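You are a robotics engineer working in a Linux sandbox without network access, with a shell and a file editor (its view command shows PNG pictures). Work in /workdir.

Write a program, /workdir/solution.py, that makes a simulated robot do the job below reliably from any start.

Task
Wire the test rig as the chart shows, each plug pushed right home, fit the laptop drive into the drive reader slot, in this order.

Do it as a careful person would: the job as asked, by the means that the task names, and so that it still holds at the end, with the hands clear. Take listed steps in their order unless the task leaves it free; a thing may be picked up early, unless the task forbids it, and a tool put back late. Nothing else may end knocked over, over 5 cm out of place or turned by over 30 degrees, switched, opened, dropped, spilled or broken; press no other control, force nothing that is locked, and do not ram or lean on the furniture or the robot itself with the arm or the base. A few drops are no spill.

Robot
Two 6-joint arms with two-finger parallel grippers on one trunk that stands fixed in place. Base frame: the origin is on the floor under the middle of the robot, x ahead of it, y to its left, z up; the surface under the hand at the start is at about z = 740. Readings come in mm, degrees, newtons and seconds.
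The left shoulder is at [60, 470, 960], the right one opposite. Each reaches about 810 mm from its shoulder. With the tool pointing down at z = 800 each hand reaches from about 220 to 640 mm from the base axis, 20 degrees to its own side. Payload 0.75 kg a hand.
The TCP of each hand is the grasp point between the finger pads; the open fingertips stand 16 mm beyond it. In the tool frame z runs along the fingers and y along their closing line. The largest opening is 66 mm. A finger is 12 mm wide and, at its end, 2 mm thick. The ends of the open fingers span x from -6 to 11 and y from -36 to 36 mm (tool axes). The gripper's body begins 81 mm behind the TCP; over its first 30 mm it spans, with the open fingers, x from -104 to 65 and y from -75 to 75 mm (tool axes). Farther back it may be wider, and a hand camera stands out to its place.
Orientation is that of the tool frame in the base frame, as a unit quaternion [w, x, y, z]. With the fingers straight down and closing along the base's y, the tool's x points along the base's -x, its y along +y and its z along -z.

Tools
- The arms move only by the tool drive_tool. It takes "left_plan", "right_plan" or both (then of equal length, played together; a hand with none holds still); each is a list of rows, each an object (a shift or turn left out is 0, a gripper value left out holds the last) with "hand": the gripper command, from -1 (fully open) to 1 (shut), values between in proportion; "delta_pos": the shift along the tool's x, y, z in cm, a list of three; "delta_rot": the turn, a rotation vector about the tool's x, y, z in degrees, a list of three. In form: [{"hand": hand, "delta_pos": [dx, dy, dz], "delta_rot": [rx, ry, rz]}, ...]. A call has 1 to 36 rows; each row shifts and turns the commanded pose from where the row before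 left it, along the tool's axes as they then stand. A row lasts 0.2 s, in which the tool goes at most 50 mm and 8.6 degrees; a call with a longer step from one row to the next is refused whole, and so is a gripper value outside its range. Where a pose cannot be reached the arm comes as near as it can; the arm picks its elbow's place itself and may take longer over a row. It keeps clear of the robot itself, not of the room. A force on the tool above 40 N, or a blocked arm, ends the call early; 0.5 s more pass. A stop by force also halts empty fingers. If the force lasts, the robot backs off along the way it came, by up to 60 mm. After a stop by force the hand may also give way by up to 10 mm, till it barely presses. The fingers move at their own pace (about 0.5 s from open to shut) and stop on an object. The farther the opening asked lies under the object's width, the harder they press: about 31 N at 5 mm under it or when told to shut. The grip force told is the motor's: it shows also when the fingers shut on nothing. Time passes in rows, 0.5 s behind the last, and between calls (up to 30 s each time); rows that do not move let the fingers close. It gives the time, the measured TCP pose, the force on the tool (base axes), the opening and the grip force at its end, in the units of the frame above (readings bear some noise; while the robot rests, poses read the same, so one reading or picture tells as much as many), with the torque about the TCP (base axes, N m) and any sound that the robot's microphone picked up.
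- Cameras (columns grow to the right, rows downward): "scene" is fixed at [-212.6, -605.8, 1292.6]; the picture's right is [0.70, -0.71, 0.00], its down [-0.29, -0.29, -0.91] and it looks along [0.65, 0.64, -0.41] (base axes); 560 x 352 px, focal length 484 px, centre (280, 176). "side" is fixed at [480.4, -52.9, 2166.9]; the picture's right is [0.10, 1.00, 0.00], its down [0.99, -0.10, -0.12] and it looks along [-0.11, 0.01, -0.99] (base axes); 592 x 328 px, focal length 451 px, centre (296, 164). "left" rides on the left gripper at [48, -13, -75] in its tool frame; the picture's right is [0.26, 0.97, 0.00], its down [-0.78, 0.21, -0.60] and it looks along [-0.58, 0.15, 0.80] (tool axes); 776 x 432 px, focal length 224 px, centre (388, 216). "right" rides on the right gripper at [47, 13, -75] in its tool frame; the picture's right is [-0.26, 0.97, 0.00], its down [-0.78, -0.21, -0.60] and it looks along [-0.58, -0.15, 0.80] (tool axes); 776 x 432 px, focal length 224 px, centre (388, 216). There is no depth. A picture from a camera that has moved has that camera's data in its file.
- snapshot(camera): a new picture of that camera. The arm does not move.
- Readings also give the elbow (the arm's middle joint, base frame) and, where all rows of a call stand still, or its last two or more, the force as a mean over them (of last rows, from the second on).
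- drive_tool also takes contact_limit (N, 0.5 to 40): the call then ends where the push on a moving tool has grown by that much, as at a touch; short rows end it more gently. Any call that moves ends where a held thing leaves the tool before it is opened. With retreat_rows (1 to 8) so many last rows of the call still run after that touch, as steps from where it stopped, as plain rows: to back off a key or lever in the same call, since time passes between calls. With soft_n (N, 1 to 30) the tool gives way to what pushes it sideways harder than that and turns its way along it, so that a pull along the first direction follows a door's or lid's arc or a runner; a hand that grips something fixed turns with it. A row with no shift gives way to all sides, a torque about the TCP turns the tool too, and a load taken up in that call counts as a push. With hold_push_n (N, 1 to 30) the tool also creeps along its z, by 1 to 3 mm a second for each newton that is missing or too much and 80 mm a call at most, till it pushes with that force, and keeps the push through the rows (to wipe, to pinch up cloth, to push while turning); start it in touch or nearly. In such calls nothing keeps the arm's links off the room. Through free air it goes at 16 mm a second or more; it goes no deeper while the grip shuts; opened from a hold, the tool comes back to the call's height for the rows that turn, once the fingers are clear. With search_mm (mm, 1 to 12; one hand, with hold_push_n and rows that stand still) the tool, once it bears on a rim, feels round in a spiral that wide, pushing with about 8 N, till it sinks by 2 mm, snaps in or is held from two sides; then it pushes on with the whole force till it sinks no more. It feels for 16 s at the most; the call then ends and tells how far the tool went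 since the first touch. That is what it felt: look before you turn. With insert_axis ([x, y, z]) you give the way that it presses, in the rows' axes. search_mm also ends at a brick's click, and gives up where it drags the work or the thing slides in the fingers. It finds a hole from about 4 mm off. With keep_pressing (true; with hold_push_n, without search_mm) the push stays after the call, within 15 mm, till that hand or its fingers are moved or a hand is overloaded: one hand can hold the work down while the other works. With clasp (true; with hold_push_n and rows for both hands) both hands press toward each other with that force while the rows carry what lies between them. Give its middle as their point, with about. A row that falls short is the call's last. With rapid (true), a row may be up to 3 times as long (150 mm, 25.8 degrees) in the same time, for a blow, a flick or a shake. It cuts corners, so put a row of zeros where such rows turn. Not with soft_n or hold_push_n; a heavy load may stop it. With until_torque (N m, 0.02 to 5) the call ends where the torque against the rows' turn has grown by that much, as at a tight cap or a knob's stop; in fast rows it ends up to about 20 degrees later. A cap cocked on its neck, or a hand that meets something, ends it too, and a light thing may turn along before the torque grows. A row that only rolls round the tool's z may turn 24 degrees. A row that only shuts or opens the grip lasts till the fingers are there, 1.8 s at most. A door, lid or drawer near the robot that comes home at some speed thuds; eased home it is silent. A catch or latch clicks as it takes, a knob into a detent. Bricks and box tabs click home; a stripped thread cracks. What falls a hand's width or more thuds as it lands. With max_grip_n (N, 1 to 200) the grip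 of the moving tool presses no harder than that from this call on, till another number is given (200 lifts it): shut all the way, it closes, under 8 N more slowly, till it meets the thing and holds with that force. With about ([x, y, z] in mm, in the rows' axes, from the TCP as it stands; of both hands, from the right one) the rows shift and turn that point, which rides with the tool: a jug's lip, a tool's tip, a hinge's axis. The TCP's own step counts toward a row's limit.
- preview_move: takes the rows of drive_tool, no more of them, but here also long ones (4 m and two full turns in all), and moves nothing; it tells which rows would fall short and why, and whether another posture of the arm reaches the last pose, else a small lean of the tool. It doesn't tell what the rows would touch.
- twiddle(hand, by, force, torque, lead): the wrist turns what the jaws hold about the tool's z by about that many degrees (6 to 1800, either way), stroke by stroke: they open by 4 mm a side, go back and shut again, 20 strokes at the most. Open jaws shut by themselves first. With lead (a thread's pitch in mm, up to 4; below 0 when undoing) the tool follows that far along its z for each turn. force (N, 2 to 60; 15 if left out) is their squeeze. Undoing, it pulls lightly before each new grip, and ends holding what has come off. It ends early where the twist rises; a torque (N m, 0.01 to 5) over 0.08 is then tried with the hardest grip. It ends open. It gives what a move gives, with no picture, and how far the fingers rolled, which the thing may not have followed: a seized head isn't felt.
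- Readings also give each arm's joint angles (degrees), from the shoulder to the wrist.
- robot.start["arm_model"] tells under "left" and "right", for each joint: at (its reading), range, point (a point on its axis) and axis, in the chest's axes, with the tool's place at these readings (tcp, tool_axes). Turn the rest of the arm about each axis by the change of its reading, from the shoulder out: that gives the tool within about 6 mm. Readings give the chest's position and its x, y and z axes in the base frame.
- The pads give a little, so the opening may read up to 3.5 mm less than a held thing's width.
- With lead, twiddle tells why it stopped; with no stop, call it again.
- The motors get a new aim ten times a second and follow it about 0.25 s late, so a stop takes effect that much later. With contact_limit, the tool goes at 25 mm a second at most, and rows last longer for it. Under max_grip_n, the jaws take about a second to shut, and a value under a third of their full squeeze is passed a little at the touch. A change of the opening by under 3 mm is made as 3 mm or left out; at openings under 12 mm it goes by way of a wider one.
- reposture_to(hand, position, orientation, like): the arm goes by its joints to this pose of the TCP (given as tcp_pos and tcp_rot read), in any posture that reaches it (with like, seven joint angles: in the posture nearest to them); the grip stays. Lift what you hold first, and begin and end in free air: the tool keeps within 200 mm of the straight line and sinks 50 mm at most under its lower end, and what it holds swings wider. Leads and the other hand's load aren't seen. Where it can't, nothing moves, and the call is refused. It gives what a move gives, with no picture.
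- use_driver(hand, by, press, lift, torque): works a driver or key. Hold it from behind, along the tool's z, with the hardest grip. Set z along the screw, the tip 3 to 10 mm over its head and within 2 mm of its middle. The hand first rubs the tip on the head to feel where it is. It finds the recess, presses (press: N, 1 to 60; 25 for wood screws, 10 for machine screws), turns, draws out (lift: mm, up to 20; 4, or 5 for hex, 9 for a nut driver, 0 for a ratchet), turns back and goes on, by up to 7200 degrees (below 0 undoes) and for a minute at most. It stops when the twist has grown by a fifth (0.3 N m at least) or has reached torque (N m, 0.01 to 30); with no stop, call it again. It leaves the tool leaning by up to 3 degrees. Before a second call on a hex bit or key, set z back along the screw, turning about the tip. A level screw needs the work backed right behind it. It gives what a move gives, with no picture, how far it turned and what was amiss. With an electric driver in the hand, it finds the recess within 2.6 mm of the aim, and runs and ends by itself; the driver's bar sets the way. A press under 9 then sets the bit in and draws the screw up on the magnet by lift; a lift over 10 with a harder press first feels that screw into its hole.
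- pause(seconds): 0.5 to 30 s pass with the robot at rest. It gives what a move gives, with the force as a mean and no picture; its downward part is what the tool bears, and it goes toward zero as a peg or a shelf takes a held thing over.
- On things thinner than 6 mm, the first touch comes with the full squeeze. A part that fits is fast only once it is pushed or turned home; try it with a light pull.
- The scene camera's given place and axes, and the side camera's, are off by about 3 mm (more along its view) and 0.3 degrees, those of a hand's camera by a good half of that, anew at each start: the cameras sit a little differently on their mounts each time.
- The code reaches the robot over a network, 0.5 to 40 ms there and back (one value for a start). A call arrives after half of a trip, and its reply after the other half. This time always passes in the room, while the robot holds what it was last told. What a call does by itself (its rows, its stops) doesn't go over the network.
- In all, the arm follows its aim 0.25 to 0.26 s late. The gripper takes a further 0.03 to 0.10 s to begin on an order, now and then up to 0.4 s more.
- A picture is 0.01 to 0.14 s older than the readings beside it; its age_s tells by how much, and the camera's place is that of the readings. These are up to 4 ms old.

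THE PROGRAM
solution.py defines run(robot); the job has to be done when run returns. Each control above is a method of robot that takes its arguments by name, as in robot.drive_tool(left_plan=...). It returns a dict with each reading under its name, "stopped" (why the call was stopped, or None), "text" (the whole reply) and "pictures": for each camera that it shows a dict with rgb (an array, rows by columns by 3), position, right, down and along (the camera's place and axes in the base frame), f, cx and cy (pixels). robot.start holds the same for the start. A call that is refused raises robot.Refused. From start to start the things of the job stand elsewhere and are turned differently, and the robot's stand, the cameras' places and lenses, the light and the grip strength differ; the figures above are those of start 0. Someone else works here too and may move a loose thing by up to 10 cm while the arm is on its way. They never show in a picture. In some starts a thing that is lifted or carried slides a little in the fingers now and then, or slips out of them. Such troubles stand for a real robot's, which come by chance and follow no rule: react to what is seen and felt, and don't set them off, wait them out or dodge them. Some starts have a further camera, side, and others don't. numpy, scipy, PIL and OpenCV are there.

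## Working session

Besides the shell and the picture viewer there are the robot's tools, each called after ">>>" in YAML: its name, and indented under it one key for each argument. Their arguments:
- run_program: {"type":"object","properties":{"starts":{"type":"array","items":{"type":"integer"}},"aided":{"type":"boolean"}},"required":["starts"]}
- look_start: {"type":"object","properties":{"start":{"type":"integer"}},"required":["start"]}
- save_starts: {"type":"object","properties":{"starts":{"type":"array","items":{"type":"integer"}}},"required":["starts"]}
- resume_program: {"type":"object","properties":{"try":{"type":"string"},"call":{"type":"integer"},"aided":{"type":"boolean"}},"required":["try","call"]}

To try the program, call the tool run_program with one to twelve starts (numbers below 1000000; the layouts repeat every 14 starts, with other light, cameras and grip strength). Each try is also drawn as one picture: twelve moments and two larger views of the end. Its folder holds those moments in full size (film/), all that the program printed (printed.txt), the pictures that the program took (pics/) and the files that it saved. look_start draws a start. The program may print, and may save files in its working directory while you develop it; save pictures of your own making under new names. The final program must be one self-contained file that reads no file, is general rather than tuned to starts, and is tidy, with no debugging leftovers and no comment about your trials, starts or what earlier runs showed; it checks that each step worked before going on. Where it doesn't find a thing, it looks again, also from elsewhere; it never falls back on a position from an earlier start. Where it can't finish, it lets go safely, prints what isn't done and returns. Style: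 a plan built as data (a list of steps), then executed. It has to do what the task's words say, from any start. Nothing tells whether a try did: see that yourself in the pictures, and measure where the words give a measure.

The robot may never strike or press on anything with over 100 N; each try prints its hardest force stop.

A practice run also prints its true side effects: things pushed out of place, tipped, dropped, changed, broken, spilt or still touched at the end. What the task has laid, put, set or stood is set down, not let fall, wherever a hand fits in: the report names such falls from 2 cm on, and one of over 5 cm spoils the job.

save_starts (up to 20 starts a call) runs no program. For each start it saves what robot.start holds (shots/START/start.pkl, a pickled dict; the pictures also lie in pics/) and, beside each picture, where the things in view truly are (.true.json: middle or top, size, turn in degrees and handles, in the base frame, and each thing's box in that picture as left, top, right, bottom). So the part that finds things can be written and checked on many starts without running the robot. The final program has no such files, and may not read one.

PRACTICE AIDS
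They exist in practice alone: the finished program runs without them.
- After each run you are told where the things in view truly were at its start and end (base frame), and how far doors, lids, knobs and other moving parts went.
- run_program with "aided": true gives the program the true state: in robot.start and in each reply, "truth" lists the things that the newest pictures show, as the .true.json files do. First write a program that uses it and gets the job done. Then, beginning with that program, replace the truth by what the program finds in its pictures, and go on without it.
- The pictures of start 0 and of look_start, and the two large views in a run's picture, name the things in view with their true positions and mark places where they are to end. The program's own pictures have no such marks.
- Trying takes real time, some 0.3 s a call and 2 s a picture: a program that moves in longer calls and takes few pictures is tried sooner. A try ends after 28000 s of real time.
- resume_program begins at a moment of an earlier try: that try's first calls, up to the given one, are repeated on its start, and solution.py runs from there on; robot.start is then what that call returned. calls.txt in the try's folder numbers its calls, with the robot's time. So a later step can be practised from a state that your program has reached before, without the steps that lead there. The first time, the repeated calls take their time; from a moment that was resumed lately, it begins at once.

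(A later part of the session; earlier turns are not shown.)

```bash
cd /workdir && cat src/d_plug.py
```

```text
# ---------------------------------------------------------------------------------------------- the plugs

BOOT_WIDTH, CABLE_WIDTH = 7.3, 4.5
Sight = namedtuple("Sight", "pose quality")


def best_sight(measure, guesses, enough):
    """Measure from one guess after another, until the fit is good enough. Gives the best sight."""
    best = Sight(None, -1)
    for guess in guesses:
        best = max(best, measure(guess), key=lambda sight: sight.quality)
        if best.quality > enough:
            break
    return best


def fit_solid(view, shade, edges, pose, spread, least_seen):
    """Fit the pose of a thing by its edges. The quality is the share that is found of those in sight."""
    def placed(x):
        return pose @ Pose(turn(x[3:]), x[:3])

    fit = fit_outline(view, shade, lambda x: view.project(placed(x)(edges)), np.array(spread, float))
    return Sight(placed(fit.x), np.nansum(fit.found) / max(np.isfinite(fit.found).sum(), least_seen * len(edges), 12))


class Plug:
    """A kind of plug. Its frame lies in the middle of its body's front face, with x towards the nose."""

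    def __init__(self, tint, length, width, height, nose, corner=0.8, seat=-0.5):
        self.tint, self.length, self.width, self.height = np.float32(tint), length, width, height
        self.nose, self.seat = nose, seat
        angles = np.radians(np.arange(7.5, 360, 15))
        ring = np.c_[0 * angles, np.cos(angles), np.sin(angles)]
        core = np.sign(ring) * [0, width / 2 - corner, height / 2 - corner]
        sections = (0, 0.8), (0.25, 0.25), (0.8, 0), (length - 0.8, 0), (length - 0.25, 0.25), (length, 0.8)
        self.body = np.vstack([core + ring * (corner - inset) - EX * depth for depth, inset in sections])
        self.boot = np.vstack([ring * BOOT_WIDTH / 2 - EX * length, ring * 2.8 - EX * (length + 10.5)])

    def shade(self, view):
        """An image that is about 1 higher on this plug than on the bench."""
        return view.rgb / view.white @ self.tint

    def edges(self, view, pose):
        """Strokes along the outline of body and boot, in the plug's frame."""
        hulls = []
        for solid in (self.body, self.boot):
            pixels = view.project(pose(solid)).astype(np.float32)
            order = cv2.convexHull(pixels, returnPoints=False)[:, 0]
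            hulls.append((solid[np.r_[order, order[0]]], pixels[np.r_[order, order[0]]]))
        found = []
        for (points, pixels), (_, other) in zip(hulls, hulls[::-1]):
            run = np.r_[0, np.cumsum(np.linalg.norm(np.diff(pixels, axis=0), axis=1))]
            stops = np.linspace(0, run[-1], int(np.clip(run[-1] / 2, 20, 80)), endpoint=False)[:, None] + [-1.5, 0, 0.02, 1.5]
            walk = np.stack([np.interp(stops, run, column, period=run[-1]) for column in points.T], -1)
            seen = view.project(pose(walk))
            steps = np.diff(seen @ [1, 1j], axis=1)
            straight = np.abs(np.angle(steps[:, 2] / steps[:, 0])) < 0.4
            apart = np.array([cv2.pointPolygonTest(other, tuple(pixel), True) < -2 for pixel in seen[:, 1]])
            found.append(walk[straight & apart & (walk[:, 1, 0] > self.boot[-1, 0] + 1)][:, 1:3])
        return np.vstack(found)

    def measure(self, view, pose, spread, least_seen=0.6):
        """The pose that lays the outline on the picture, within so many mm and degrees along the plug's own axes."""
        return fit_solid(view, self.shade(view), self.edges(view, pose), pose, spread, least_seen)

    def mask(self, view):
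        """For each pixel, from 0 to 1, whether it has this lead's colour."""
        light = view.rgb / view.white
        if self.tint.sum() < -1:
            return np.clip((0.5 - light.max(2)) / 0.15, 0, 1) * np.clip(3 - 10 * np.ptp(light, axis=2) / 0.5, 0, 1)
        return np.clip(light @ self.tint / (light.mean(2) + 0.1) / 0.4 - 0.9, 0, 1)

    def find(self, view):
        """The poses of the plugs of this kind that the picture shows lying on the bench, the best first."""
        mask, cell = self.mask(view) * view.free, 1.5
        spots = np.stack(np.meshgrid(np.arange(-190, 12, cell), np.arange(-330, 650, cell), [0], indexing="ij"), -1)[:, :, 0]
        spots = spots[:, np.abs(spots[0, :, 1] - view.pose.p[1]) < 300]
        plan = np.minimum(*(view.sample(mask, view.project(spots + EZ * (self.height / 2 + k))) for k in (-2, 2)))
        offsets = (np.arange(-22, 23)[:, None] + 1j * np.arange(-22, 23)) * cell
        yaws, scores = np.arange(0, 360, 10), []
        for yaw in yaws:
            local = offsets * np.exp(-1j * np.radians(yaw))
            along, across = local.real, np.abs(local.imag)
            beyond = np.maximum(np.abs(along) - self.length / 2, across - self.width / 2)
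            body, boot = beyond < -1, (along < 0) & (beyond > 0) & (beyond < 10) & (across < 2)
            around = (beyond > 3) & (beyond < 8) & ((along > 0) | (across > 6))
            scores.append(cv2.filter2D(plan, -1, 0.85 * body / body.sum() + 0.15 * boot / boot.sum() - around / around.sum()))
        best, found = np.max(scores, 0), []
        for _ in range(8):
            peak = np.unravel_index(np.argmax(best), best.shape)
            if best[peak] < 0.55:
                break
            yaw = yaws[np.argmax([score[peak] for score in scores])]
            best[np.linalg.norm(spots - spots[peak], axis=2) < 15] = 0
            tries = []
            for way in (yaw, yaw + 180):
                pose = Pose(turn(EZ * way), spots[peak] + EZ * self.height / 2) @ Pose(p=EX * self.length / 2)
                tries.append(self.measure(view, pose, (3, 2, 0.3, 1, 1, 7)))
            found.append(max(tries, key=lambda sight: sight.quality))
        kept = []
        for sight in sorted(found, key=lambda sight: -sight.quality):
            if sight.quality > 0.72 and all(norm(self.middle(sight.pose) - self.middle(pose)) > 24 for pose in kept):
                kept.append(sight.pose)
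        return kept

    def handles(self, view, pose):
        """Where the lead can be gripped, from this plug's body back along its cable: level poses and widths."""
        found = [(pose @ Pose(p=-EX * depth), self.width) for depth in (5, 14, 23)]
        found.append((pose @ Pose(p=-EX * (self.length + 6)), BOOT_WIDTH))
        here, mask = pose @ Pose(p=-EX * (self.length + 10)), self.mask(view)
        ahead = lattice(range(-12, -2, 2), (-1, 0, 1), [3 - self.height / 2])
        for _ in range(10):
            ways = [here @ Pose(turn(EZ * angle)) for angle in sorted(range(-42, 43, 6), key=abs)]
            shares = [view.sample(mask, view.project(way(ahead))).mean() for way in ways]
            if max(shares) < 0.4:
                break
            here = ways[np.argmax(shares)] @ Pose(p=-EX * 7)
            found.append((here, CABLE_WIDTH))
        return found

    def resting(self, pose):
        """A measured pose without its roll, and down on the bench unless it is seen well above it."""
        pitch = np.clip(-np.degrees(np.arcsin(pose.R[2, 0])), -15, 15)
        pose = level(pose, pose.p[2]) @ Pose(turn(EY * pitch))
        return pose.moved(-EZ * min(pose(self.body)[:, 2].min(), 1.5))

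    def middle(self, pose):
        return pose(-EX * (self.length / 2 + 3))

    def is_home(self, pose, socket):
        x, y, z, _, pitch, yaw = pose.minus(socket)
        return x > self.seat - 2.3 and max(abs(y), abs(z)) < 1.8 and max(abs(pitch), abs(yaw)) < 5


PLUGS = {"black": Plug([-0.55, -0.55, -0.55], 31, 19.3, 11, 10),
         "red": Plug([1.5, -0.75, -0.75], 30, 11.7, 11.7, 10, corner=5.85, seat=1.5),
         "blue": Plug([-1.0, -0.5, 1.5], 29, 15.4, 10, 10.5),
         "green": Plug([-1.2, 2.4, -1.2], 27, 14.4, 13, 14.5)}


def other_leads(view, *plugs):
    """For each pixel, from 0 to 1, whether it shows a lead other than those of these plugs."""
    return np.float32(np.max([other.mask(view) for other in PLUGS.values() if other not in plugs], 0) * view.free)
```

```bash
cd /workdir && sed -n 305,450p src/f_job.py
```

```text
        """How bad a place on the bench is for taking a plug from."""
        around = place(lattice(range(-45, 12, 3), np.linspace(-1, 1, 15) * (plug.width / 2 + 12), [-2]))
        room = self.clearance(place @ plug_hold(plug, 20, 13), plug.width + 13)
        return (5 * self.bench.sample(others, self.bench.project(around)).mean() + max(6 - room, 0) / 6
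                + (heading(place.R[:, 0]) / 130) ** 2 + max(abs(place.p[0] + 80) - 45, 0) / 30)

    def barest(self, plug, ys):
        """The best place to lay a plug at one of these y."""
        places = [Pose(p=[x, y, plug.height / 2]) for y in ys for x in (-85, -70, -100, -55, -115)]
        return min(places, key=partial(self.crowding, plug, other_leads(self.bench, plug)))

    def tows(self, name, lying):
        """The ways to tow a plug elsewhere, the best first: where its lead is gripped, its width there, the shift."""
        plug, view, options = PLUGS[COLOUR[name]], self.bench, []
        others, chance = other_leads(view, plug), np.random.default_rng(self.attempts[name])
        for handle, width in plug.handles(view, lying):
            beside = handle(lattice(range(-8, 9, 2), np.outer((-1, 1), width / 2 + np.arange(1, 8, 2)).flat, [-2]))
            cost = (12 * view.sample(others, view.project(beside)).mean() + norm(handle.p - lying.p) / 300
                    + 0.2 * (width == plug.width) + 0.2 * chance.random())
            for way, far in itertools.product(range(0, 360, 30), (30, 55)):
                shift = turn(EZ * way) @ EX * far
                place = lying.moved(shift) if width == plug.width else trailing(lying, handle.p, shift)
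                pulled = width == plug.width or shift @ (lying.p - handle.p) < 0
                if pulled and norm(place.p - lying.p) > 20 and -165 < (handle.p + shift)[0] < -20:
                    options.append((cost + self.crowding(plug, others, place) + far / 500, handle, width, shift))
        return [option[1:] for option in sorted(options, key=lambda option: option[0])]

    def tow_clear(self, name, lying):
        """Take a crowded plug's lead wherever the fingers fit beside it, and tow the plug to a barer spot."""
        plug = PLUGS[COLOUR[name]]
        self.missed.pop(name, None)
        for (handle, width, shift), way, lean in itertools.product(self.tows(name, lying), (0, 180), (8, 22)):
            tool = handle @ Pose(turn(EZ * way)) @ plug_hold(plug, lean, 0)
            arm, ends = self.nearest_arm(handle.p[1]), (tool, tool.moved(shift))
            if abs(heading(-tool.R[:, 0])) < 100 and all(self.clearance(end, width + 8) > 2 for end in ends) \
                    and all(arm.reaches(end, 36) for end in ends):
                break
        else:
            raise Trouble(f"a {COLOUR[name]} plug lies out of reach")
        log(" tow", arm.side, r1(handle.p[:2]), width, way, lean, r1(shift))  # dbg
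        self.travel(arm, tool.moved(EZ * (plug.height + 5)), opening=0)
        arm.open_to(width + 8)
        self.look(arm, "tow")
        arm.settle(tool.p + EZ * (plug.height + 5), care=(1, 1, 0.3))
        if self.close_on(arm, tool, 1.5, width + 3):
            self.move(arm, arm.tool.moved(shift + EZ), pace=8)
        arm.open_to(width + 8)
        self.move(arm, arm.tool.moved(EZ * 25), pace=8)
        log()  # dbg

    def draw_out(self):
        """If a cable lies across the gripped plug, slide the plug from under it, so that it is not lifted along."""
        held, plug = self.holding, self.holding.plug
        view = self.look(held.arm, "gripped")
        others = other_leads(view, plug)

        def crossed(xs, ups):
            points = held.now(lattice(xs, (-3, 0, 3), ups) + EZ * plug.height / 2)
            return (view.sample(others, view.project(points)) > 0.5).sum() > 3

        if crossed(np.arange(-35, 12) - plug.length, [-3]):
            distances = (40, 30, 20, 10)
        elif crossed(np.arange(-8, plug.nose, 2), range(0, 25, 3)):
            distances = (-30, -20)
        else:
            return
        for distance in distances:
            shift = level(held.now, 0).R @ [distance, 0, 3]
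            tool = held.arm.tool.moved(shift)
            if (held.now(EX * plug.nose) + shift)[0] < -12 and self.clearance(tool, plug.width) > 3 and held.arm.reaches(tool):
                log(" draw out", distance)  # dbg
                return self.carry(held.now.moved(shift), pace=8)

    def check_hold(self, tag):
        """Measure how the plug sits in the fingers. Tells whether that is as it was thought to."""
        self.check_grip()
        held, expected, view = self.holding, self.holding.now, self.look(self.holding.arm, tag)
        view.free &= cv2.dilate(other_leads(view, held.plug, PLUGS["black"]), np.ones((3, 3))) < 0.5
        measure = partial(held.plug.measure, view, spread=(3, 0.4, 2, 0.7, 8, 0.7), least_seen=0.4)
        sight = measure(expected)
        if sight.quality < 0.8:
            meant = held.arm.tool @ held.hold.inv
            slid = best_sight(measure, (swung(meant, held.hold(EZ * 10), EX * along, EY * pitch)
                                        for along in (0, 8, -8) for pitch in (0, -18, 15, -36)), 0.95)
            log("  first %.2f wide %.2f" % (sight.quality, slid.quality), end="")  # dbg
            sight = slid if slid.quality > sight.quality + 0.12 else sight
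        pose = sight.pose.moved(0.6 * unit(sight.pose.p - view.pose.p))
        change = pose.minus(expected)
        log("  hold %.2f" % sight.quality, r1((expected.inv @ pose).minus(Pose())), "" if view.located else "NL", end="")  # dbg
        if sight.quality > 0.6:
            held.pose = held.arm.tool.inv @ pose
        if not (sight.quality > 0.6 and norm(change[:3]) < 2 and norm(change[3:]) < 3): log(" SLID", end="")  # dbg
        return sight.quality > 0.6 and norm(change[:3]) < 2 and norm(change[3:]) < 3

    def bring_over(self, place):
        """Lift the held plug clear of the cables and take it over a place, with the hand as for a level plug."""
        held = self.holding
        self.carry(held.now.moved([-8, 0, CARRY_Z - held.now.p[2]]), level(place, CARRY_Z) @ held.hold @ held.pose)

    def lay_down(self, place):
        """Set the held plug down on the bench."""
        held = self.holding
        self.bring_over(place)
        self.carry(place.moved(EZ) @ held.hold @ held.pose, pace=12)
        self.release()

    def hand_over(self, name, lying):
        """Lay a plug as far towards its socket as the arm that reaches it can. Tells whether there is such an arm."""
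        arm, towards = self.nearest_arm(lying.p[1]), self.nearest_arm(SOCKETS[name].y).sign
        if arm.sign == towards or not self.choose_grasp(name, lying, lying):
            return False
        self.look_down(arm.middle, arm)
        for past in (60, 40, 20, 0):
            place = self.barest(PLUGS[COLOUR[name]], arm.middle + towards * np.array([past, past - 12]))
            grasp = self.choose_grasp(name, lying, place)
            if grasp:
                log(" hand over", r1(place.p))  # dbg
                self.pick_plug(name, lying, *grasp)
                self.draw_out()
                self.lay_down(place)
                self.loose[COLOUR[name]].append(place)
                return True
        return False

    # ------------------------------------------------------------------------------------------------- wiring

    def line_up(self, aim):
        """Bring the held plug's nose to the socket's mouth. Tells whether the plug kept its seat in the fingers."""
        held = self.holding
        arm, plug, home = held.arm, held.plug, aim @ held.pose.inv
        pitch = turn_of((held.hold @ held.pose).R)[1]
        if not -32 < pitch < 17 or self.clearance(home, plug.width) < -1 or not arm.reaches(home, 40):
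            raise Trouble("a plug has slid too far in the fingers")
        self.carry(aim.moved([-40 - plug.nose, 0, 6]), aim.moved([-24 - plug.nose, 0, 2]))
        if not self.check_hold("pre"):
            return False
        for x in (-14, -9, -5, -2, 1.5):
            nose = held.pose(EX * plug.nose)
            arm.shift(aim([x, 0, 0.1 * max(-x - 5, 0)]) - arm.tool(nose), nose, (0.3, 1, 1), free=x < 0)
            if x == -9 and not self.check_hold("close"):
                return False
            if x == -2: log("\n  at", r1(aim.p[1:] - [round(aim.p[1] / 1e9), 38]), r1(arm.tool(nose) - aim.p), r1(turn_of((arm.tool @ held.pose).R)), end="")  # dbg
        log(" >", r1(arm.tool(nose) - aim.p), end="")  # dbg
        return True

    def push_home(self, aim):
```

```bash
cd /workdir && cat src/c_arm.py
```

```text
# ----------------------------------------------------------------------------------------------- the arms

JOINTS = [0, 1, 3, 4, 5, 6]
STIFFNESS = np.array([4.3, 4.3, 4.8, 1.2, 3.0, 1.0])  # N m per degree
WORKING_POSTURE = np.array([52.0, 42, 87, -45, 37, 87])
BENCH_Z = 740.0
TIP_Z, TIP_X = 15.6, (-1.1, 8.7)
MOUNTS = {"left": Pose(turn([-31.15, -24.0, 72.43]), [47.3, -12.5, -75.4]),
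          "right": Pose(turn([-25.67, -33.38, 100.78]), [47.3, 12.5, -75.4])}
FINGER = [np.array(piece, float) for piece in (
    [(8.7, 0, 15.6), (-1.1, 0, 15.6), (8.7, 2.3, 15.6), (18.7, 22.7, -33), (-27, 7.3, -56), (6, 7, -58)],
    [(x, y, z) for x, z in ((25, -58), (28, -50), (25, -41), (18, -36), (8, -35), (-1, -43)) for y in (5, 26.5)],
    list(itertools.product((-23, 18.5), (8, 29), (-49, -68))))]


class Trouble(Exception):
    """A step that cannot be done."""


class Arm:
    """One arm with its hand camera.

    Its joint readings are a few degrees off and its camera a few mm; both errors, and the rig's place, are
    estimated from every picture in which the fronts are recognised. Its joints trail their command by
    friction, so each move first takes up that play in the direction in which the joint is to go.
    """

    def __init__(self, robot, side):
        self.robot, self.side, start = robot, side, robot.start
        self.sign = 1 if side == "left" else -1
        model = start["arm_model"][side]
        chest = Pose(np.transpose(start["chest axes"]), start["chest position"])
        self.zero, self.limits = np.array(model["at"])[JOINTS], np.array(model["range"])[JOINTS]
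        self.pivots = chest(np.array(model["point"])[JOINTS])
        self.axes = np.array([chest.R @ unit(model["axis"][k]) for k in JOINTS])
        self.home = chest @ Pose(turn(turn_of(np.transpose(model["tool_axes"]))), model["tcp"])
        self.state = np.r_[np.zeros(12), 500, -220, BENCH_Z, 0]
        self.cover = np.diag(np.r_[1.5, 1.5, 1.5, 4, 1.5, 2.5, 1, 1, 3, 0.2, 0.2, 0.2, 30, 100, 5, 1] ** 2)
        self.grip = -1.0
        self.lag = np.zeros(6)
        self.note(start)
        self.seen_at = self.q

    def chain(self, q):
        """The tool's pose in the base frame at these joint angles, and each joint's axis and pivot."""
        pose, axes, pivots = Pose(), [], []
        for axis, pivot, angle in zip(self.axes, self.pivots, q - self.zero):
            axes.append(pose.R @ axis)
            pivots.append(pose(pivot))
            R = turn(axis * angle)
            pose = pose @ Pose(R, pivot - R @ pivot)
        return pose @ self.home, np.array(axes), np.array(pivots)

    def solve(self, target, q):
        """Joint angles near q for a pose in the base frame, and by how many mm they fall short of it."""
        scale = np.array([1, 1, 1, 3, 3, 3])
        for _ in range(40):
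            pose, axes, pivots = self.chain(q)
            miss = target.minus(pose) * scale
            if norm(miss) < 0.02:
                break
            J = np.vstack([np.radians(np.cross(axes, pose.p - pivots)).T, axes.T]) * scale[:, None]
            step = np.linalg.solve(J.T @ J + 0.02 * np.eye(6), J.T @ miss)
            q = np.clip(q + step * min(1, 25 / max(norm(step), 1e-9)), self.limits[:, 0] + 3, self.limits[:, 1] - 3)
        return q, norm(miss)

    def rig(self, state):
        return Pose(turn(EZ * state[15]), state[12:15])

    def mount(self, state):
        return MOUNTS[self.side] @ Pose(turn(state[9:12]), state[6:9])

    def tool_for(self, state):
        return self.rig(state).inv @ self.chain(self.q + state[:6])[0]

    @property
    def tool(self):
        return self.tool_for(self.state)

    @property
    def middle(self):
        """The y of the robot's middle."""
        return -self.state[13]

    def joints_for(self, target, q):
        q, short = self.solve(self.rig(self.state) @ target, q + self.state[:6])
        return q - self.state[:6], short

    def reaches(self, target, bend=48):
        """Whether the tool gets to this pose with the elbow still bent by so many degrees."""
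        q, short = self.joints_for(target, WORKING_POSTURE)
        return short < 0.5 and q[2] > bend

    def play(self, q):
        """How far each joint's command is ahead of it while it turns down, and while it turns up."""
        pose, axes, pivots = self.chain(q)
        ends = np.array([pivots[1], pivots[2], pivots[4], pose.p])
        levers = (ends[:-1] + ends[1:]) / 2 - pivots[1]
        load = abs(np.cross(np.array([0.8, 0.9, 0.9]) @ levers, EZ) @ axes[1]) * 9.81e-3
        return (np.array([-0.14, 0.9 - 0.3 * load, -0.55, -0.15, -0.15, -0.15]),
                np.array([0.17, 2.0 - 0.15 * load, 0.4, 0.15, 0.15, 0.15]))

    def note(self, reply):
        """Take in a reply's readings."""
        w, x, y, z = reply[self.side + "_tcp_rot"]
        read = Pose(Rotation.from_quat([x, y, z, w]).as_matrix(), reply[self.side + "_tcp_pos"])
        q = np.array(reply[self.side + "_joint angles"])[JOINTS]
        pose, axes, pivots = self.chain(q)
        J = np.vstack([np.radians(np.cross(axes, pose.p - pivots)).T, axes.T])
        self.q = q + np.linalg.solve(J.T @ J + np.eye(6), J.T @ read.minus(pose))
        self.opening = reply[self.side + "_opening"]
        self.force = np.array(reply[self.side + "_contact_force"])
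        self.stopped = reply.get("stopped")
        self.reply = reply

    def drive(self, rows, **options):
        self.note(self.robot.drive_tool(**{self.side + "_plan": rows}, **options))
        if "commanded pose is now the measured" in (self.stopped or ""):
            self.lag = np.mean(self.play(self.q), 0)

    def still(self, count):
        return [{"hand": self.grip}] * count

    def rows_for(self, step, longest):
        """Rows of so many mm at most that move the command by a step given in its own axes."""
        parts = int(max(norm(step.p), 4 * norm(turn_of(step.R))) / longest) + 1
        piece = turn_of(step.R) / parts
        return [{"hand": self.grip, "delta_pos": (turn(-piece * k) @ step.p / parts / 10).tolist(),
                 "delta_rot": piece.tolist()} for k in range(parts)]

    def open_to(self, width):
        self.grip = float(np.clip(1 - width / 33, -1, 1))
        self.drive(self.still(3))

    def go(self, *targets, pace=25.0, opening=None, **options):
        """Move the tool along straight lines through these poses, so many mm to a row, easing in at the end."""
        if opening is not None:
            self.grip = float(np.clip(1 - opening / 33, -1, 1))
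        q, lag, pose = self.q, self.lag, self.tool
        aim, rows, ways = self.chain(q + lag)[0], [], np.zeros(6)
        for target in targets:
            left = np.inf
            while left > 0:
                gap = target.minus(pose)
                length = max(norm(gap[:3]), 4 * norm(gap[3:]), 1e-6)
                stride = min(pace, max(0.5 * length, 2.0) if target is targets[-1] else pace)
                left, gap = length - stride, gap * min(1, stride / length)
                pose = pose.moved(gap[:3], gap[3:])
                wanted, short = self.joints_for(pose, q)
                if short > 2:
                    raise Trouble(f"the {self.side} arm cannot reach there")
                low, high = self.play(wanted)
                moves = np.abs(wanted - q) > 0.03
                ways = np.where(moves, np.sign(wanted - q), ways)
                lag = np.where(ways > 0, high, np.where(ways < 0, low, np.clip(lag, low, high)))
                q = np.where(moves, wanted, q)
                step = aim.inv @ self.chain(q + lag)[0]
                rows += self.rows_for(step, np.clip(1.5 * stride, 6, 32))
                aim = aim @ step
        rows += self.still(1)
        before, planned = self.q, q + lag
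        for k in range(0, len(rows), 36):
            self.drive(rows[k:k + 36], **options)
            if self.stopped:
                break
        low, high = self.play(self.q)
        turned = ways * (self.q - before) > 0.06
        self.lag = np.clip(np.where(turned, lag, planned - self.q), low - 0.3, high + 0.3)
        self.record(before, q, planned, ways)

    def record(self, *args):
        pass

    def shift(self, vector, point=(0, 0, 0), care=(1, 1, 1), pace=1.5, free=True):
        """Move a point that rides with the tool by a small step, without a commanded turn, which would jolt it."""
        pose, axes, pivots = self.chain(self.q)
        per_mm = np.linalg.inv(np.vstack([np.radians(np.cross(axes, pose.p - pivots)).T, axes.T]))[:, :3]
        true, axes, pivots = self.chain(self.q + self.state[:6])
        effect = np.radians(np.cross(axes, true(point) - pivots)) @ self.rig(self.state).R
        low, high = self.play(self.q)
        best, chance = np.asarray(vector, float), np.random.default_rng(0)
        for scatter in (8, 3, 1, 0.3):
            trials = np.vstack([best, best + scatter * chance.normal(size=(1500, 3))])
            lag = self.lag + trials @ per_mm.T
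            moved = lag - np.clip(lag, low, high)
            cost = ((((moved @ effect - vector) * care) ** 2).sum(1) + 0.5 * ((moved @ axes) ** 2).sum(1)
                    + 0.005 * ((trials - vector) ** 2).sum(1))
            best = trials[np.argmin(cost)]
        count = min(int(norm(best) / pace) + 1, 34)
        step = self.chain(self.q + self.lag)[0].R.T @ best / count / 10
        before, planned = self.q, self.q + self.lag + per_mm @ best
        self.drive([{"hand": self.grip, "delta_pos": step.tolist()}] * count + self.still(1))
        ways = np.sign(per_mm @ best)
        if free:
            edge = np.where(ways > 0, high, low)
            self.lag = np.where(ways * (self.q - before) > 0.1, edge, np.clip(planned - self.q, low, high))
        elif not self.stopped:
            self.lag = planned - self.q
        self.record(before, before + moved[np.argmin(cost)], planned, ways)  # dbg

    def press(self, force, point):
        """Push with this force through a point that rides with the tool, each joint's command leading by its share."""
        true, axes, pivots = self.chain(self.q + self.state[:6])
        force, levers = self.rig(self.state).R @ force, np.cross(axes, true(point) - pivots)
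        ways = np.linalg.solve(np.vstack([np.radians(levers).T, axes.T]), np.r_[unit(force), 0, 0, 0])
        low, high = self.play(self.q)
        lag = low + (high - low) * np.clip(0.5 + ways / 0.06, 0, 1) + levers @ force / 1000 / STIFFNESS
        step, planned = self.chain(self.q + self.lag)[0].inv @ self.chain(self.q + lag)[0], self.q + lag
        self.drive(self.rows_for(step, 3.0) + self.still(1))
        if not self.stopped:
            self.lag = planned - self.q

    def settle(self, place, point=(0, 0, 0), care=(1, 1, 1), within=0.6, tries=4):
        """Shift until a point that rides with the tool is so many mm from a place. Tells whether it got there."""
        for attempt in range(tries + 1):
            miss = place - self.tool(point)
            if norm(miss * care) < within:
                return True
            if attempt < tries:
                self.shift(miss, point, care)
        return False

    def update(self, miss, noise):
        """A Kalman step: miss(state) should be zero but for noise with this covariance."""
        state = self.state
        value, H = jacobian(miss, state)
        if value @ np.linalg.solve(H @ self.cover @ H.T + noise, value) > 16:  # a joint has shifted in its backlash
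            self.cover[:6, :6] += 0.5 ** 2 * np.eye(6)
        for _ in range(3):
            value, H = jacobian(miss, state)
            gain = self.cover @ H.T @ np.linalg.inv(H @ self.cover @ H.T + noise)
            state = self.state - gain @ (value + H @ (self.state - state))
        self.state, self.cover = state, self.cover - gain @ H @ self.cover

    def snapshot(self):
        """A picture with the camera's expected pose; the fingers are masked."""
        view = View(self.robot.snapshot(camera=self.side)["pictures"][self.side], self.tool @ self.mount(self.state))
        hidden = np.zeros(view.grey.shape, np.uint8)
        for piece, side in itertools.product(FINGER, (-1, 1)):
            pixels = view.project((piece + EY * self.opening / 2) * [1, side, 1], self.mount(self.state))
            cv2.fillConvexPoly(hidden, cv2.convexHull(np.round(pixels.clip(-3000, 3000)).astype(np.int32)), 1)
        view.free = cv2.dilate(hidden, np.ones((3, 3), np.uint8)) == 0
        return view

    def find_fingers(self):
        """Measure the camera's place on its mount from the fingers' outline against a light background."""
        view = self.snapshot()
        view.free[:] = True
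        front, back, base, ridge = (8.7, 0, 15.6), (-1.1, 0, 15.6), (-22.8, 6.1, -44.1), (13.8, 12.7, -9.1)
        edges = np.vstack([strokes(front, back, 6, 0.25), strokes(back, base, 14),
                           strokes(ridge, (8.7, 2.3, 15.6), 10)]) + EY * self.opening / 2
        edges = np.vstack([edges[:, ::-1], edges * [1, -1, 1]])
        spread = np.array([1, 1, 3.5, 0.2, 0.2, 0.2])
        fit = fit_outline(view, -view.grey / 60, lambda x: view.project(edges, self.mount(np.r_[np.zeros(6), x])),
                          spread)
        if np.nanmean(fit.found) < 0.8:
            return False
        self.update(lambda state: state[6:12] - fit.x, 2 * fit.cover)
        return True

    def look(self, fronts):
        """A picture; where it shows the fronts, its pose and the arm's calibration are corrected by them."""
        view = self.snapshot()
        self.cover[:6, :6] += np.diag(0.03 ** 2 + (0.006 * np.abs(self.q - self.seen_at)) ** 2)
        self.seen_at = self.q
        camera = lambda state: self.tool_for(state) @ self.mount(state)
        H = jacobian(lambda state: camera(state)(EZ * 120), self.state)[1]
        doubt = 1.0 + 2 * np.sqrt(np.trace(H @ self.cover @ H.T))
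        expected = view.pose
        if doubt < 12 and fronts.locate(view, doubt) or fronts.search(view):
            noise = 2 * view.cover + np.diag(np.repeat([0.2, 0.08], 3) ** 2)
            self.update(lambda state: camera(state).minus(view.pose), noise)
            view.surprise, view.raw = view.pose.minus(expected), view.pose
            view.pose = camera(self.state)
        view.doubt = doubt
        return view
```

```bash
cd /workdir && cat src/a_base.py; cat vv.py; cat sm.py; cat dat.py; cat src/y_dbg.txt; cat build.py
```

```text
"""Wire the test rig as its chart shows, then fit the laptop drive into the drive reader slot.

All places are in the rig's frame, in mm: x runs into the devices' fronts (which lie in x = 0), y along the
rig to the left (the drive reader's socket is at y = 0) and z up from the bench top. The hand cameras find
this frame from the lettering on the fronts, which also calibrates the arms as they work.
"""
import base64
import itertools
from collections import Counter, namedtuple
from contextlib import suppress
from dataclasses import dataclass
from functools import cache, cached_property, partial

import cv2
import numpy as np
from scipy.spatial.transform import Rotation

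# ----------------------------------------------------------------------------------------------- geometry

EX, EY, EZ = np.eye(3)
DOWN = np.diag([-1.0, 1.0, -1.0])


def turn(vector):
    """Rotation matrix of a rotation vector in degrees."""
    return cv2.Rodrigues(np.radians(np.asarray(vector, float)))[0]


def turn_of(matrix):
    """Rotation vector in degrees of a rotation matrix."""
    return np.degrees(Rotation.from_matrix(matrix).as_rotvec())


def norm(vector):
    return float(np.linalg.norm(vector))


def unit(vector):
    return np.asarray(vector, float) / max(norm(vector), 1e-9)


def wrap(angle):
    return (angle + 180.0) % 360.0 - 180.0


def heading(vector):
    return float(np.degrees(np.arctan2(vector[1], vector[0])))


def hand_axes(lean, yaw=0.0):
    """Tool axes with the fingers leaning forward from straight down, then turned about the vertical."""
    return turn(EZ * yaw) @ turn(-EY * lean) @ DOWN


class Pose:
    """A rigid placement: axes R (as columns) and origin p."""

    def __init__(self, R=np.eye(3), p=(0, 0, 0)):
        self.R, self.p = np.array(R, float), np.array(p, float)

    def __matmul__(self, other):
        return Pose(self.R @ other.R, self.R @ other.p + self.p)

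    def __call__(self, points):
        return np.asarray(points, float) @ self.R.T + self.p

    @property
    def inv(self):
        return Pose(self.R.T, -self.R.T @ self.p)

    def moved(self, shift=(0, 0, 0), by=(0, 0, 0)):
        """Shifted, and turned about its own origin, along the outer frame's axes."""
        return Pose(turn(by) @ self.R, self.p + shift)

    def minus(self, other):
        """The six numbers for which other.moved() gives this pose."""
        return np.r_[self.p - other.p, turn_of(self.R @ other.R.T)]


def level(pose, z):
    """The pose laid level at this height."""
    return Pose(turn(EZ * heading(pose.R[:, 0])), [*pose.p[:2], z])


def swung(pose, pivot, shift=(0, 0, 0), by=(0, 0, 0)):
    """The pose turned about a point and shifted, all in its own axes."""
    return pose @ Pose(turn(by), np.add(pivot, shift)) @ Pose(p=-np.asarray(pivot, float))


def lattice(xs, ys, zs):
    return np.array(list(itertools.product(xs, ys, zs)), float)


def jacobian(function, x, step=1e-3):
    value = function(x)
    return value, np.stack([(function(x + d) - value) / step for d in np.eye(len(x)) * step], -1)


class View:
    """A picture with its camera's pose in the rig's frame."""

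    def __init__(self, picture, pose):
        self.rgb = np.asarray(picture["rgb"], np.float32)
        self.grey = self.rgb @ np.float32([0.3, 0.55, 0.15])
        self.f = picture["f"]
        self.centre = np.array([picture["cx"], picture["cy"]]) - 0.5
        self.pose = pose
        self.free = np.ones(self.grey.shape, bool)
        self.located = False

    def project(self, points, pose=None):
        pose = pose or self.pose
        local = (np.asarray(points, float) - pose.p) @ pose.R
        return self.centre + self.f * local[..., :2] / np.maximum(local[..., 2:], 1e-3)

    def rays(self, pixels):
        flat = (np.asarray(pixels, float) - self.centre) / self.f
        return np.concatenate([flat, np.ones_like(flat[..., :1])], -1) @ self.pose.R.T

    def on_plane(self, pixels, axis, level):
        rays = self.rays(pixels)
        return self.pose.p + rays * ((level - self.pose.p[axis]) / rays[..., axis])[..., None]

    def sample(self, image, pixels, outside=0):
        flat = np.clip(pixels, -9, 4000).astype(np.float32)
        if flat.ndim == 2:
            return self.sample(image, flat[None], outside)[0]
        return cv2.remap(image, flat[..., 0], flat[..., 1], cv2.INTER_LINEAR, borderValue=(outside,) * 3)

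    @cached_property
    def white(self):
        """The colour of the bare bench top."""
        spots = np.array([(x, y, 0) for x in range(-190, -15, 8) for y in range(-150, 560, 8)], float)
        pixels = self.project(spots)
        colours = self.sample(self.rgb, pixels)[self.sees(pixels)]
        return np.median(colours, 0) if len(colours) > 10 else np.float32([110, 110, 110])

    def sees(self, pixels):
        return self.sample(self.free.astype(np.float32), pixels) > 0.99


def strokes(start, end, count, trim=0.1):
    """Short pieces, as pairs of points, spread along a straight edge."""
    start, end = np.asarray(start, float), np.asarray(end, float)
    shares = np.linspace(trim, 1 - trim, count)[:, None, None] + np.array([0, 0.01])[:, None]
    return start + shares * (end - start)


Fit = namedtuple("Fit", "x cover found")


def fit_outline(view, shade, outline, spread):
    """Lay an outline on the edges of a shade image, which falls by about 1 from inside it to outside.

    outline(x) gives strokes in pixels, clockwise as seen; x is expected within spread of zero. The fit tells
    for each stroke whether it found its edge (1), missed it (0) or was hidden (nan).
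    """
    x, chance = np.zeros(len(spread)), np.random.default_rng(0)
    for scatter, reach in ((1.0, 24), (0.4, 12), (0.15, 6), (0, 3), (0, 2), (0, 2)):
        pairs, J = jacobian(outline, x)
        along = pairs[:, 1] - pairs[:, 0]
        along /= np.linalg.norm(along, axis=1, keepdims=True) + 1e-9
        outward = along[:, ::-1] * [1, -1]
        J = np.einsum("ni,nia->na", outward, J[:, 0])
        steps = np.arange(-reach - 1, reach + 1.1, 0.5)
        grid = pairs[:, :1] + steps[:, None] * outward[:, None]
        profile = sum(view.sample(shade, grid + k * along[:, None]) for k in (-1, 0, 1)) / 3
        clear = view.sees(grid)
        fall = (profile[:, :-4] - profile[:, 4:]) * (clear[:, :-4] & clear[:, 4:])
        rows, middle = np.arange(len(fall)), 2 * reach
        if scatter:
            trials = np.vstack([0 * x, chance.normal(size=(3000, len(x))) * spread * scatter])
            merit = cv2.GaussianBlur(np.minimum(np.maximum(fall, 0), 0.4), (0, 0), 0.5 + 3 * scatter, sigmaY=0.01)
            merit[:, [0, -1]] = 0
            cells = np.clip(np.round(2 * J @ trials.T).astype(int) + middle, 0, 2 * middle)
            prior = (((x + trials) / spread) ** 2).sum(1)
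            x = x + trials[np.argmax(merit[rows[:, None], cells].mean(0) - 0.002 * prior)]
            continue
        peak = np.argmax(fall * np.exp(-(steps[2:-2] / (1.5 * reach)) ** 2), 1).clip(1, 2 * middle - 1)
        before, top, after = (fall[rows, peak + k] for k in (-1, 0, 1))
        miss = steps[peak + 2] + 0.5 * np.clip((before - after) / (2 * (before + after - 2 * top) - 1e-6), -1, 1)
        seen = clear[:, middle - 2:middle + 7].all(1)
        weight = seen * np.clip(top / 0.3, 0, 1) ** 2 * (top > 0.08) / 0.4 ** 2
        step = 0 * x
        for slack in (2.0, 1.0, 0.7, 0.7):
            trust = weight / (1 + ((miss - J @ step) / slack) ** 2) ** 2
            H = (J.T * trust) @ J + np.diag(spread ** -2.0)
            step = np.linalg.solve(H, J.T @ (trust * miss) - x / spread ** 2)
        x = x + step
    return Fit(x, np.linalg.inv(H), np.where(seen, (top > 0.1) & (np.abs(miss - J @ step) < 0.9), np.nan))


# usage: vv.py cols zoom run:id,id run:id ...
import sys
from tools import *
import glob
n=int(sys.argv[1]); k=float(sys.argv[2]); ims=[]
for a in sys.argv[3:]:
    r,ids=a.split(':'); r=glob.glob(f'/workdir/runs/{r}')[0].split('/')[-1]; V=runlog(r)['views']
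    if ids=='': print([(i,v['tag']) for i,v in enumerate(V)]); continue
    for i in map(int,ids.split(',')):
        im=rgb_of(V[i])
        im=up(im[40:270,258:518][::-1,::-1],k) if k>1 else cv2.resize(im[::-1,::-1][100:,100:700],None,fx=k,fy=k,interpolation=cv2.INTER_AREA)
        ims.append(label((255*(im/255.)**.75).astype('u1'),f"{r[4:]} {i} {V[i]['tag']}"))
if ims: save('tmp/f.png',grid(ims,n))
# condensed logs: only the attempts in which something was unusual
import sys,re,glob
for f in sorted(sum((glob.glob(f'/workdir/runs/{a}*/log.txt') for a in sys.argv[1:] if a!='-a'),[])):
    t=open(f).read().replace(', ',',')
    head,*parts=re.split(r'\n(?===)',t)
    order=[]; out=[]
    for p in parts:
        m=re.match(r'== (\w+) (\S+)',p); order.append(m.group(1)[:3]+m.group(2))
        keep=[]
        for l in p.split('\n'):
            if l.startswith('  at'):
                pts=re.findall(r' (\d+) \[([-\d.]+),([-\d.]+),([-\d.]+)\] (\d+)',l)
                mm=re.search(r'> (\[.*?\])',l)
                l=(l[:l.index('>')] if '>' in l else l)+(mm.group(1) if mm else '')+' '+' '.join(f'{p[1]}/{p[4]}' for p in pts)+(' snap' if 'snap' in l else ' NOSNAP')+(' STOP' if 'STOP' in l else '')
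            if l.startswith('check') and float(l.split()[-2])>.6: continue
            if l.strip(): keep.append(l)
        main=[l for l in keep if not l.startswith(('check',' wide',' in slot',' drive',' held',' grip',' [','wired'))]
        odd=any(w in p for w in ('!!','NOSNAP','STOP',' tow',' hand over',' landed','reseat')) or any('NOSNAP' in l for l in keep) or '-a' in sys.argv
        if odd: out+=main
        out+=[l for l in keep if l.startswith(('check',' wide'))]
    dr=t[t.find('\n in slot'):] if '\n in slot' in t else ''
    print('#####',f.split('/')[-2],' '.join(order),'| drive grips',dr.count(' grip'),'lowerings',dr.count('\n [')+dr.count(' [0')*0,re.findall(r'in slot (\S+ \S+)',dr)[-1:],re.findall(r'wired.*',t))
    for l in out: print(l[:330])
from tools import *; import core; from core import *
import glob
np.set_printoptions(suppress=True,linewidth=200,precision=2)
def mkview(d,pose=None):
    v=View(dict(rgb=rgb_of(d),f=d['f'],cx=d['cx'],cy=d['cy']),pose or Pose(*d['pose']))
    hidden=np.zeros(v.grey.shape,np.uint8); m=Pose(*d['mount'])
    for piece,side in itertools.product(FINGER,(-1,1)):
        px=v.project((piece+EY*d['opening']/2)*[1,side,1],m)
        cv2.fillConvexPoly(hidden,cv2.convexHull(np.round(px.clip(-3000,3000)).astype(np.int32)),1)
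    v.free=cv2.dilate(hidden,np.ones((3,3),np.uint8))==0; v.located=d['located']; v.d=d
    return v
def things(L,truth=None):
    T={}
    for t in L['start']['truth']: T.setdefault(t['name'],[]).append(t)
    O=np.array([T['drive reader slot'][0]['top'][0]-44,T['drive reader slot'][0]['top'][1],739.7])
    if truth is not None:
        T={}
        for t in truth: T.setdefault(t['name'],[]).append(t)
    return T,O
RUNS13=['013_start112','013_start113','013_start100','013_start104','013_start107']
def draw(v,plug,pose,fit=None,edges=None,k=4,size=(70,70),gamma=.7):
    c=v.project(pose([-plug.length*.6,0,0])).astype(int); x0,y0=c[0]-size[0],c[1]-size[1]
    im=cv2.warpAffine(v.rgb,np.float32([[k,0,-k*x0],[0,k,-k*y0]]),(2*k*size[0],2*k*size[1]),flags=cv2.INTER_CUBIC)
    im=np.ascontiguousarray((255*(im.clip(0,255)/255)**gamma).astype('u1'))
    e=plug.edges(v,pose) if edges is None else edges
    for i,p in enumerate(v.project(pose(e[:,0]))):
        f=1 if fit is None or len(fit.found)!=len(e) else fit.found[i]
        cv2.circle(im,tuple(np.round((p-[x0,y0])*k*8).astype(int)),10,(255,255,0) if f==1 else (255,0,255) if f==0 else (0,255,255),-1,cv2.LINE_AA,3)
    return im[::-1,::-1]

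_runlog=runlog
def runlog(r):
    L=_runlog(r)
    if int(r[:3])<=15:
        for d in L['views']:
            for k in('pose','tool','raw'):
                if k in d: d[k]=(d[k][0],d[k][1]+[0,0,3])
    return L
import pickle, time
LOG=dict(views=[],moves=[],notes=[],calls=[])
def r1(v,n=1): return np.round(v,n).tolist()
class Spy:
    def __init__(s,robot):
        s.r=robot; s.start=robot.start; s.Refused=robot.Refused; s.truth={}; s.calls=0; s.see(robot.start); s.tag=None; s.t=0
    def see(s,r):
        if r.get('truth'): s.last_truth=r['truth']
    def __getattr__(s,n):
        f=getattr(s.r,n)
        def g(**kw):
            r=f(**kw); s.calls+=1; s.see(r); s.last=r; s.t=r.get('t',s.t); LOG['calls'].append((n,kw,{k:v for k,v in r.items() if k not in('pictures','truth')},s.tag)); return r
        return g
_snap=Arm.snapshot
def snapshot(self):
    v=_snap(self); p=self.robot.last['pictures'][self.side]
    d=dict(png=cv2.imencode('.png',p['rgb'])[1],f=p['f'],cx=p['cx'],cy=p['cy'],side=self.side,tag=self.robot.tag,call=self.robot.calls,q=self.q.copy(),opening=self.opening,prior=(v.pose.R,v.pose.p),truth=self.robot.last.get('truth'),state0=self.state.copy(),cover0=self.cover.copy(),given=p['position'],mount=(self.mount(self.state).R,self.mount(self.state).p),pose=(v.pose.R,v.pose.p),located=False)
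    LOG['views'].append(d); v.log=d; return v
Arm.snapshot=snapshot
_look=Arm.look
def look(self,*a,**k):
    v=_look(self,*a,**k); v.log.update(pose=(v.pose.R,v.pose.p),located=v.located,state=self.state.copy(),doubt=v.doubt,tool=(self.tool.R,self.tool.p))
    if v.located: v.log.update(surprise=v.surprise,raw=(v.raw.R,v.raw.p),cover=v.cover,matches=len(v.matches))
    return v
Arm.look=look
def record(self,before,q,planned,ways): LOG['moves'].append(dict(side=self.side,before=before,want=q,planned=planned,ways=ways,got=self.q.copy(),stopped=self.stopped,call=self.robot.calls,tag=self.robot.tag))
Arm.record=record
def dump(robot):
    LOG['start']={k:v for k,v in robot.start.items() if k!='pictures'}
    pickle.dump(LOG,open('log.pkl','wb'))
def say(v): print('  look',v.log['tag'],len(LOG['views'])-1,'doubt %.1f'%v.doubt,(len(v.matches),r1(v.surprise)) if v.located else 'NOT LOCATED')
def to_base(arm,p): return arm.rig(arm.state)(p)
_log=open('log.txt','w'); _print=print
def log(*a,**k): _print(*a,**k,file=_log,flush=True)
def print(*a): log('\n!!',*a,'call',LOG and len(LOG['calls']),'view',len(LOG['views'])); _print(*a)
_run=run
def run(robot):
    robot=Spy(robot)
    try: _run(robot)
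    finally: dump(robot)
import glob,sys
s=''.join(open(f).read() for f in sorted(glob.glob('/workdir/src/[a-y]_*.py'))).replace('@INK@',open('/workdir/src/ink.txt').read())
open('/workdir/core.py','w').write(s)
if len(sys.argv)>1:
    t=(s+''.join(open(f).read() for f in sys.argv[1:])).rstrip()+'\n'
    compile(t,'solution.py','exec'); open('/workdir/solution.py','w').write(t)
```

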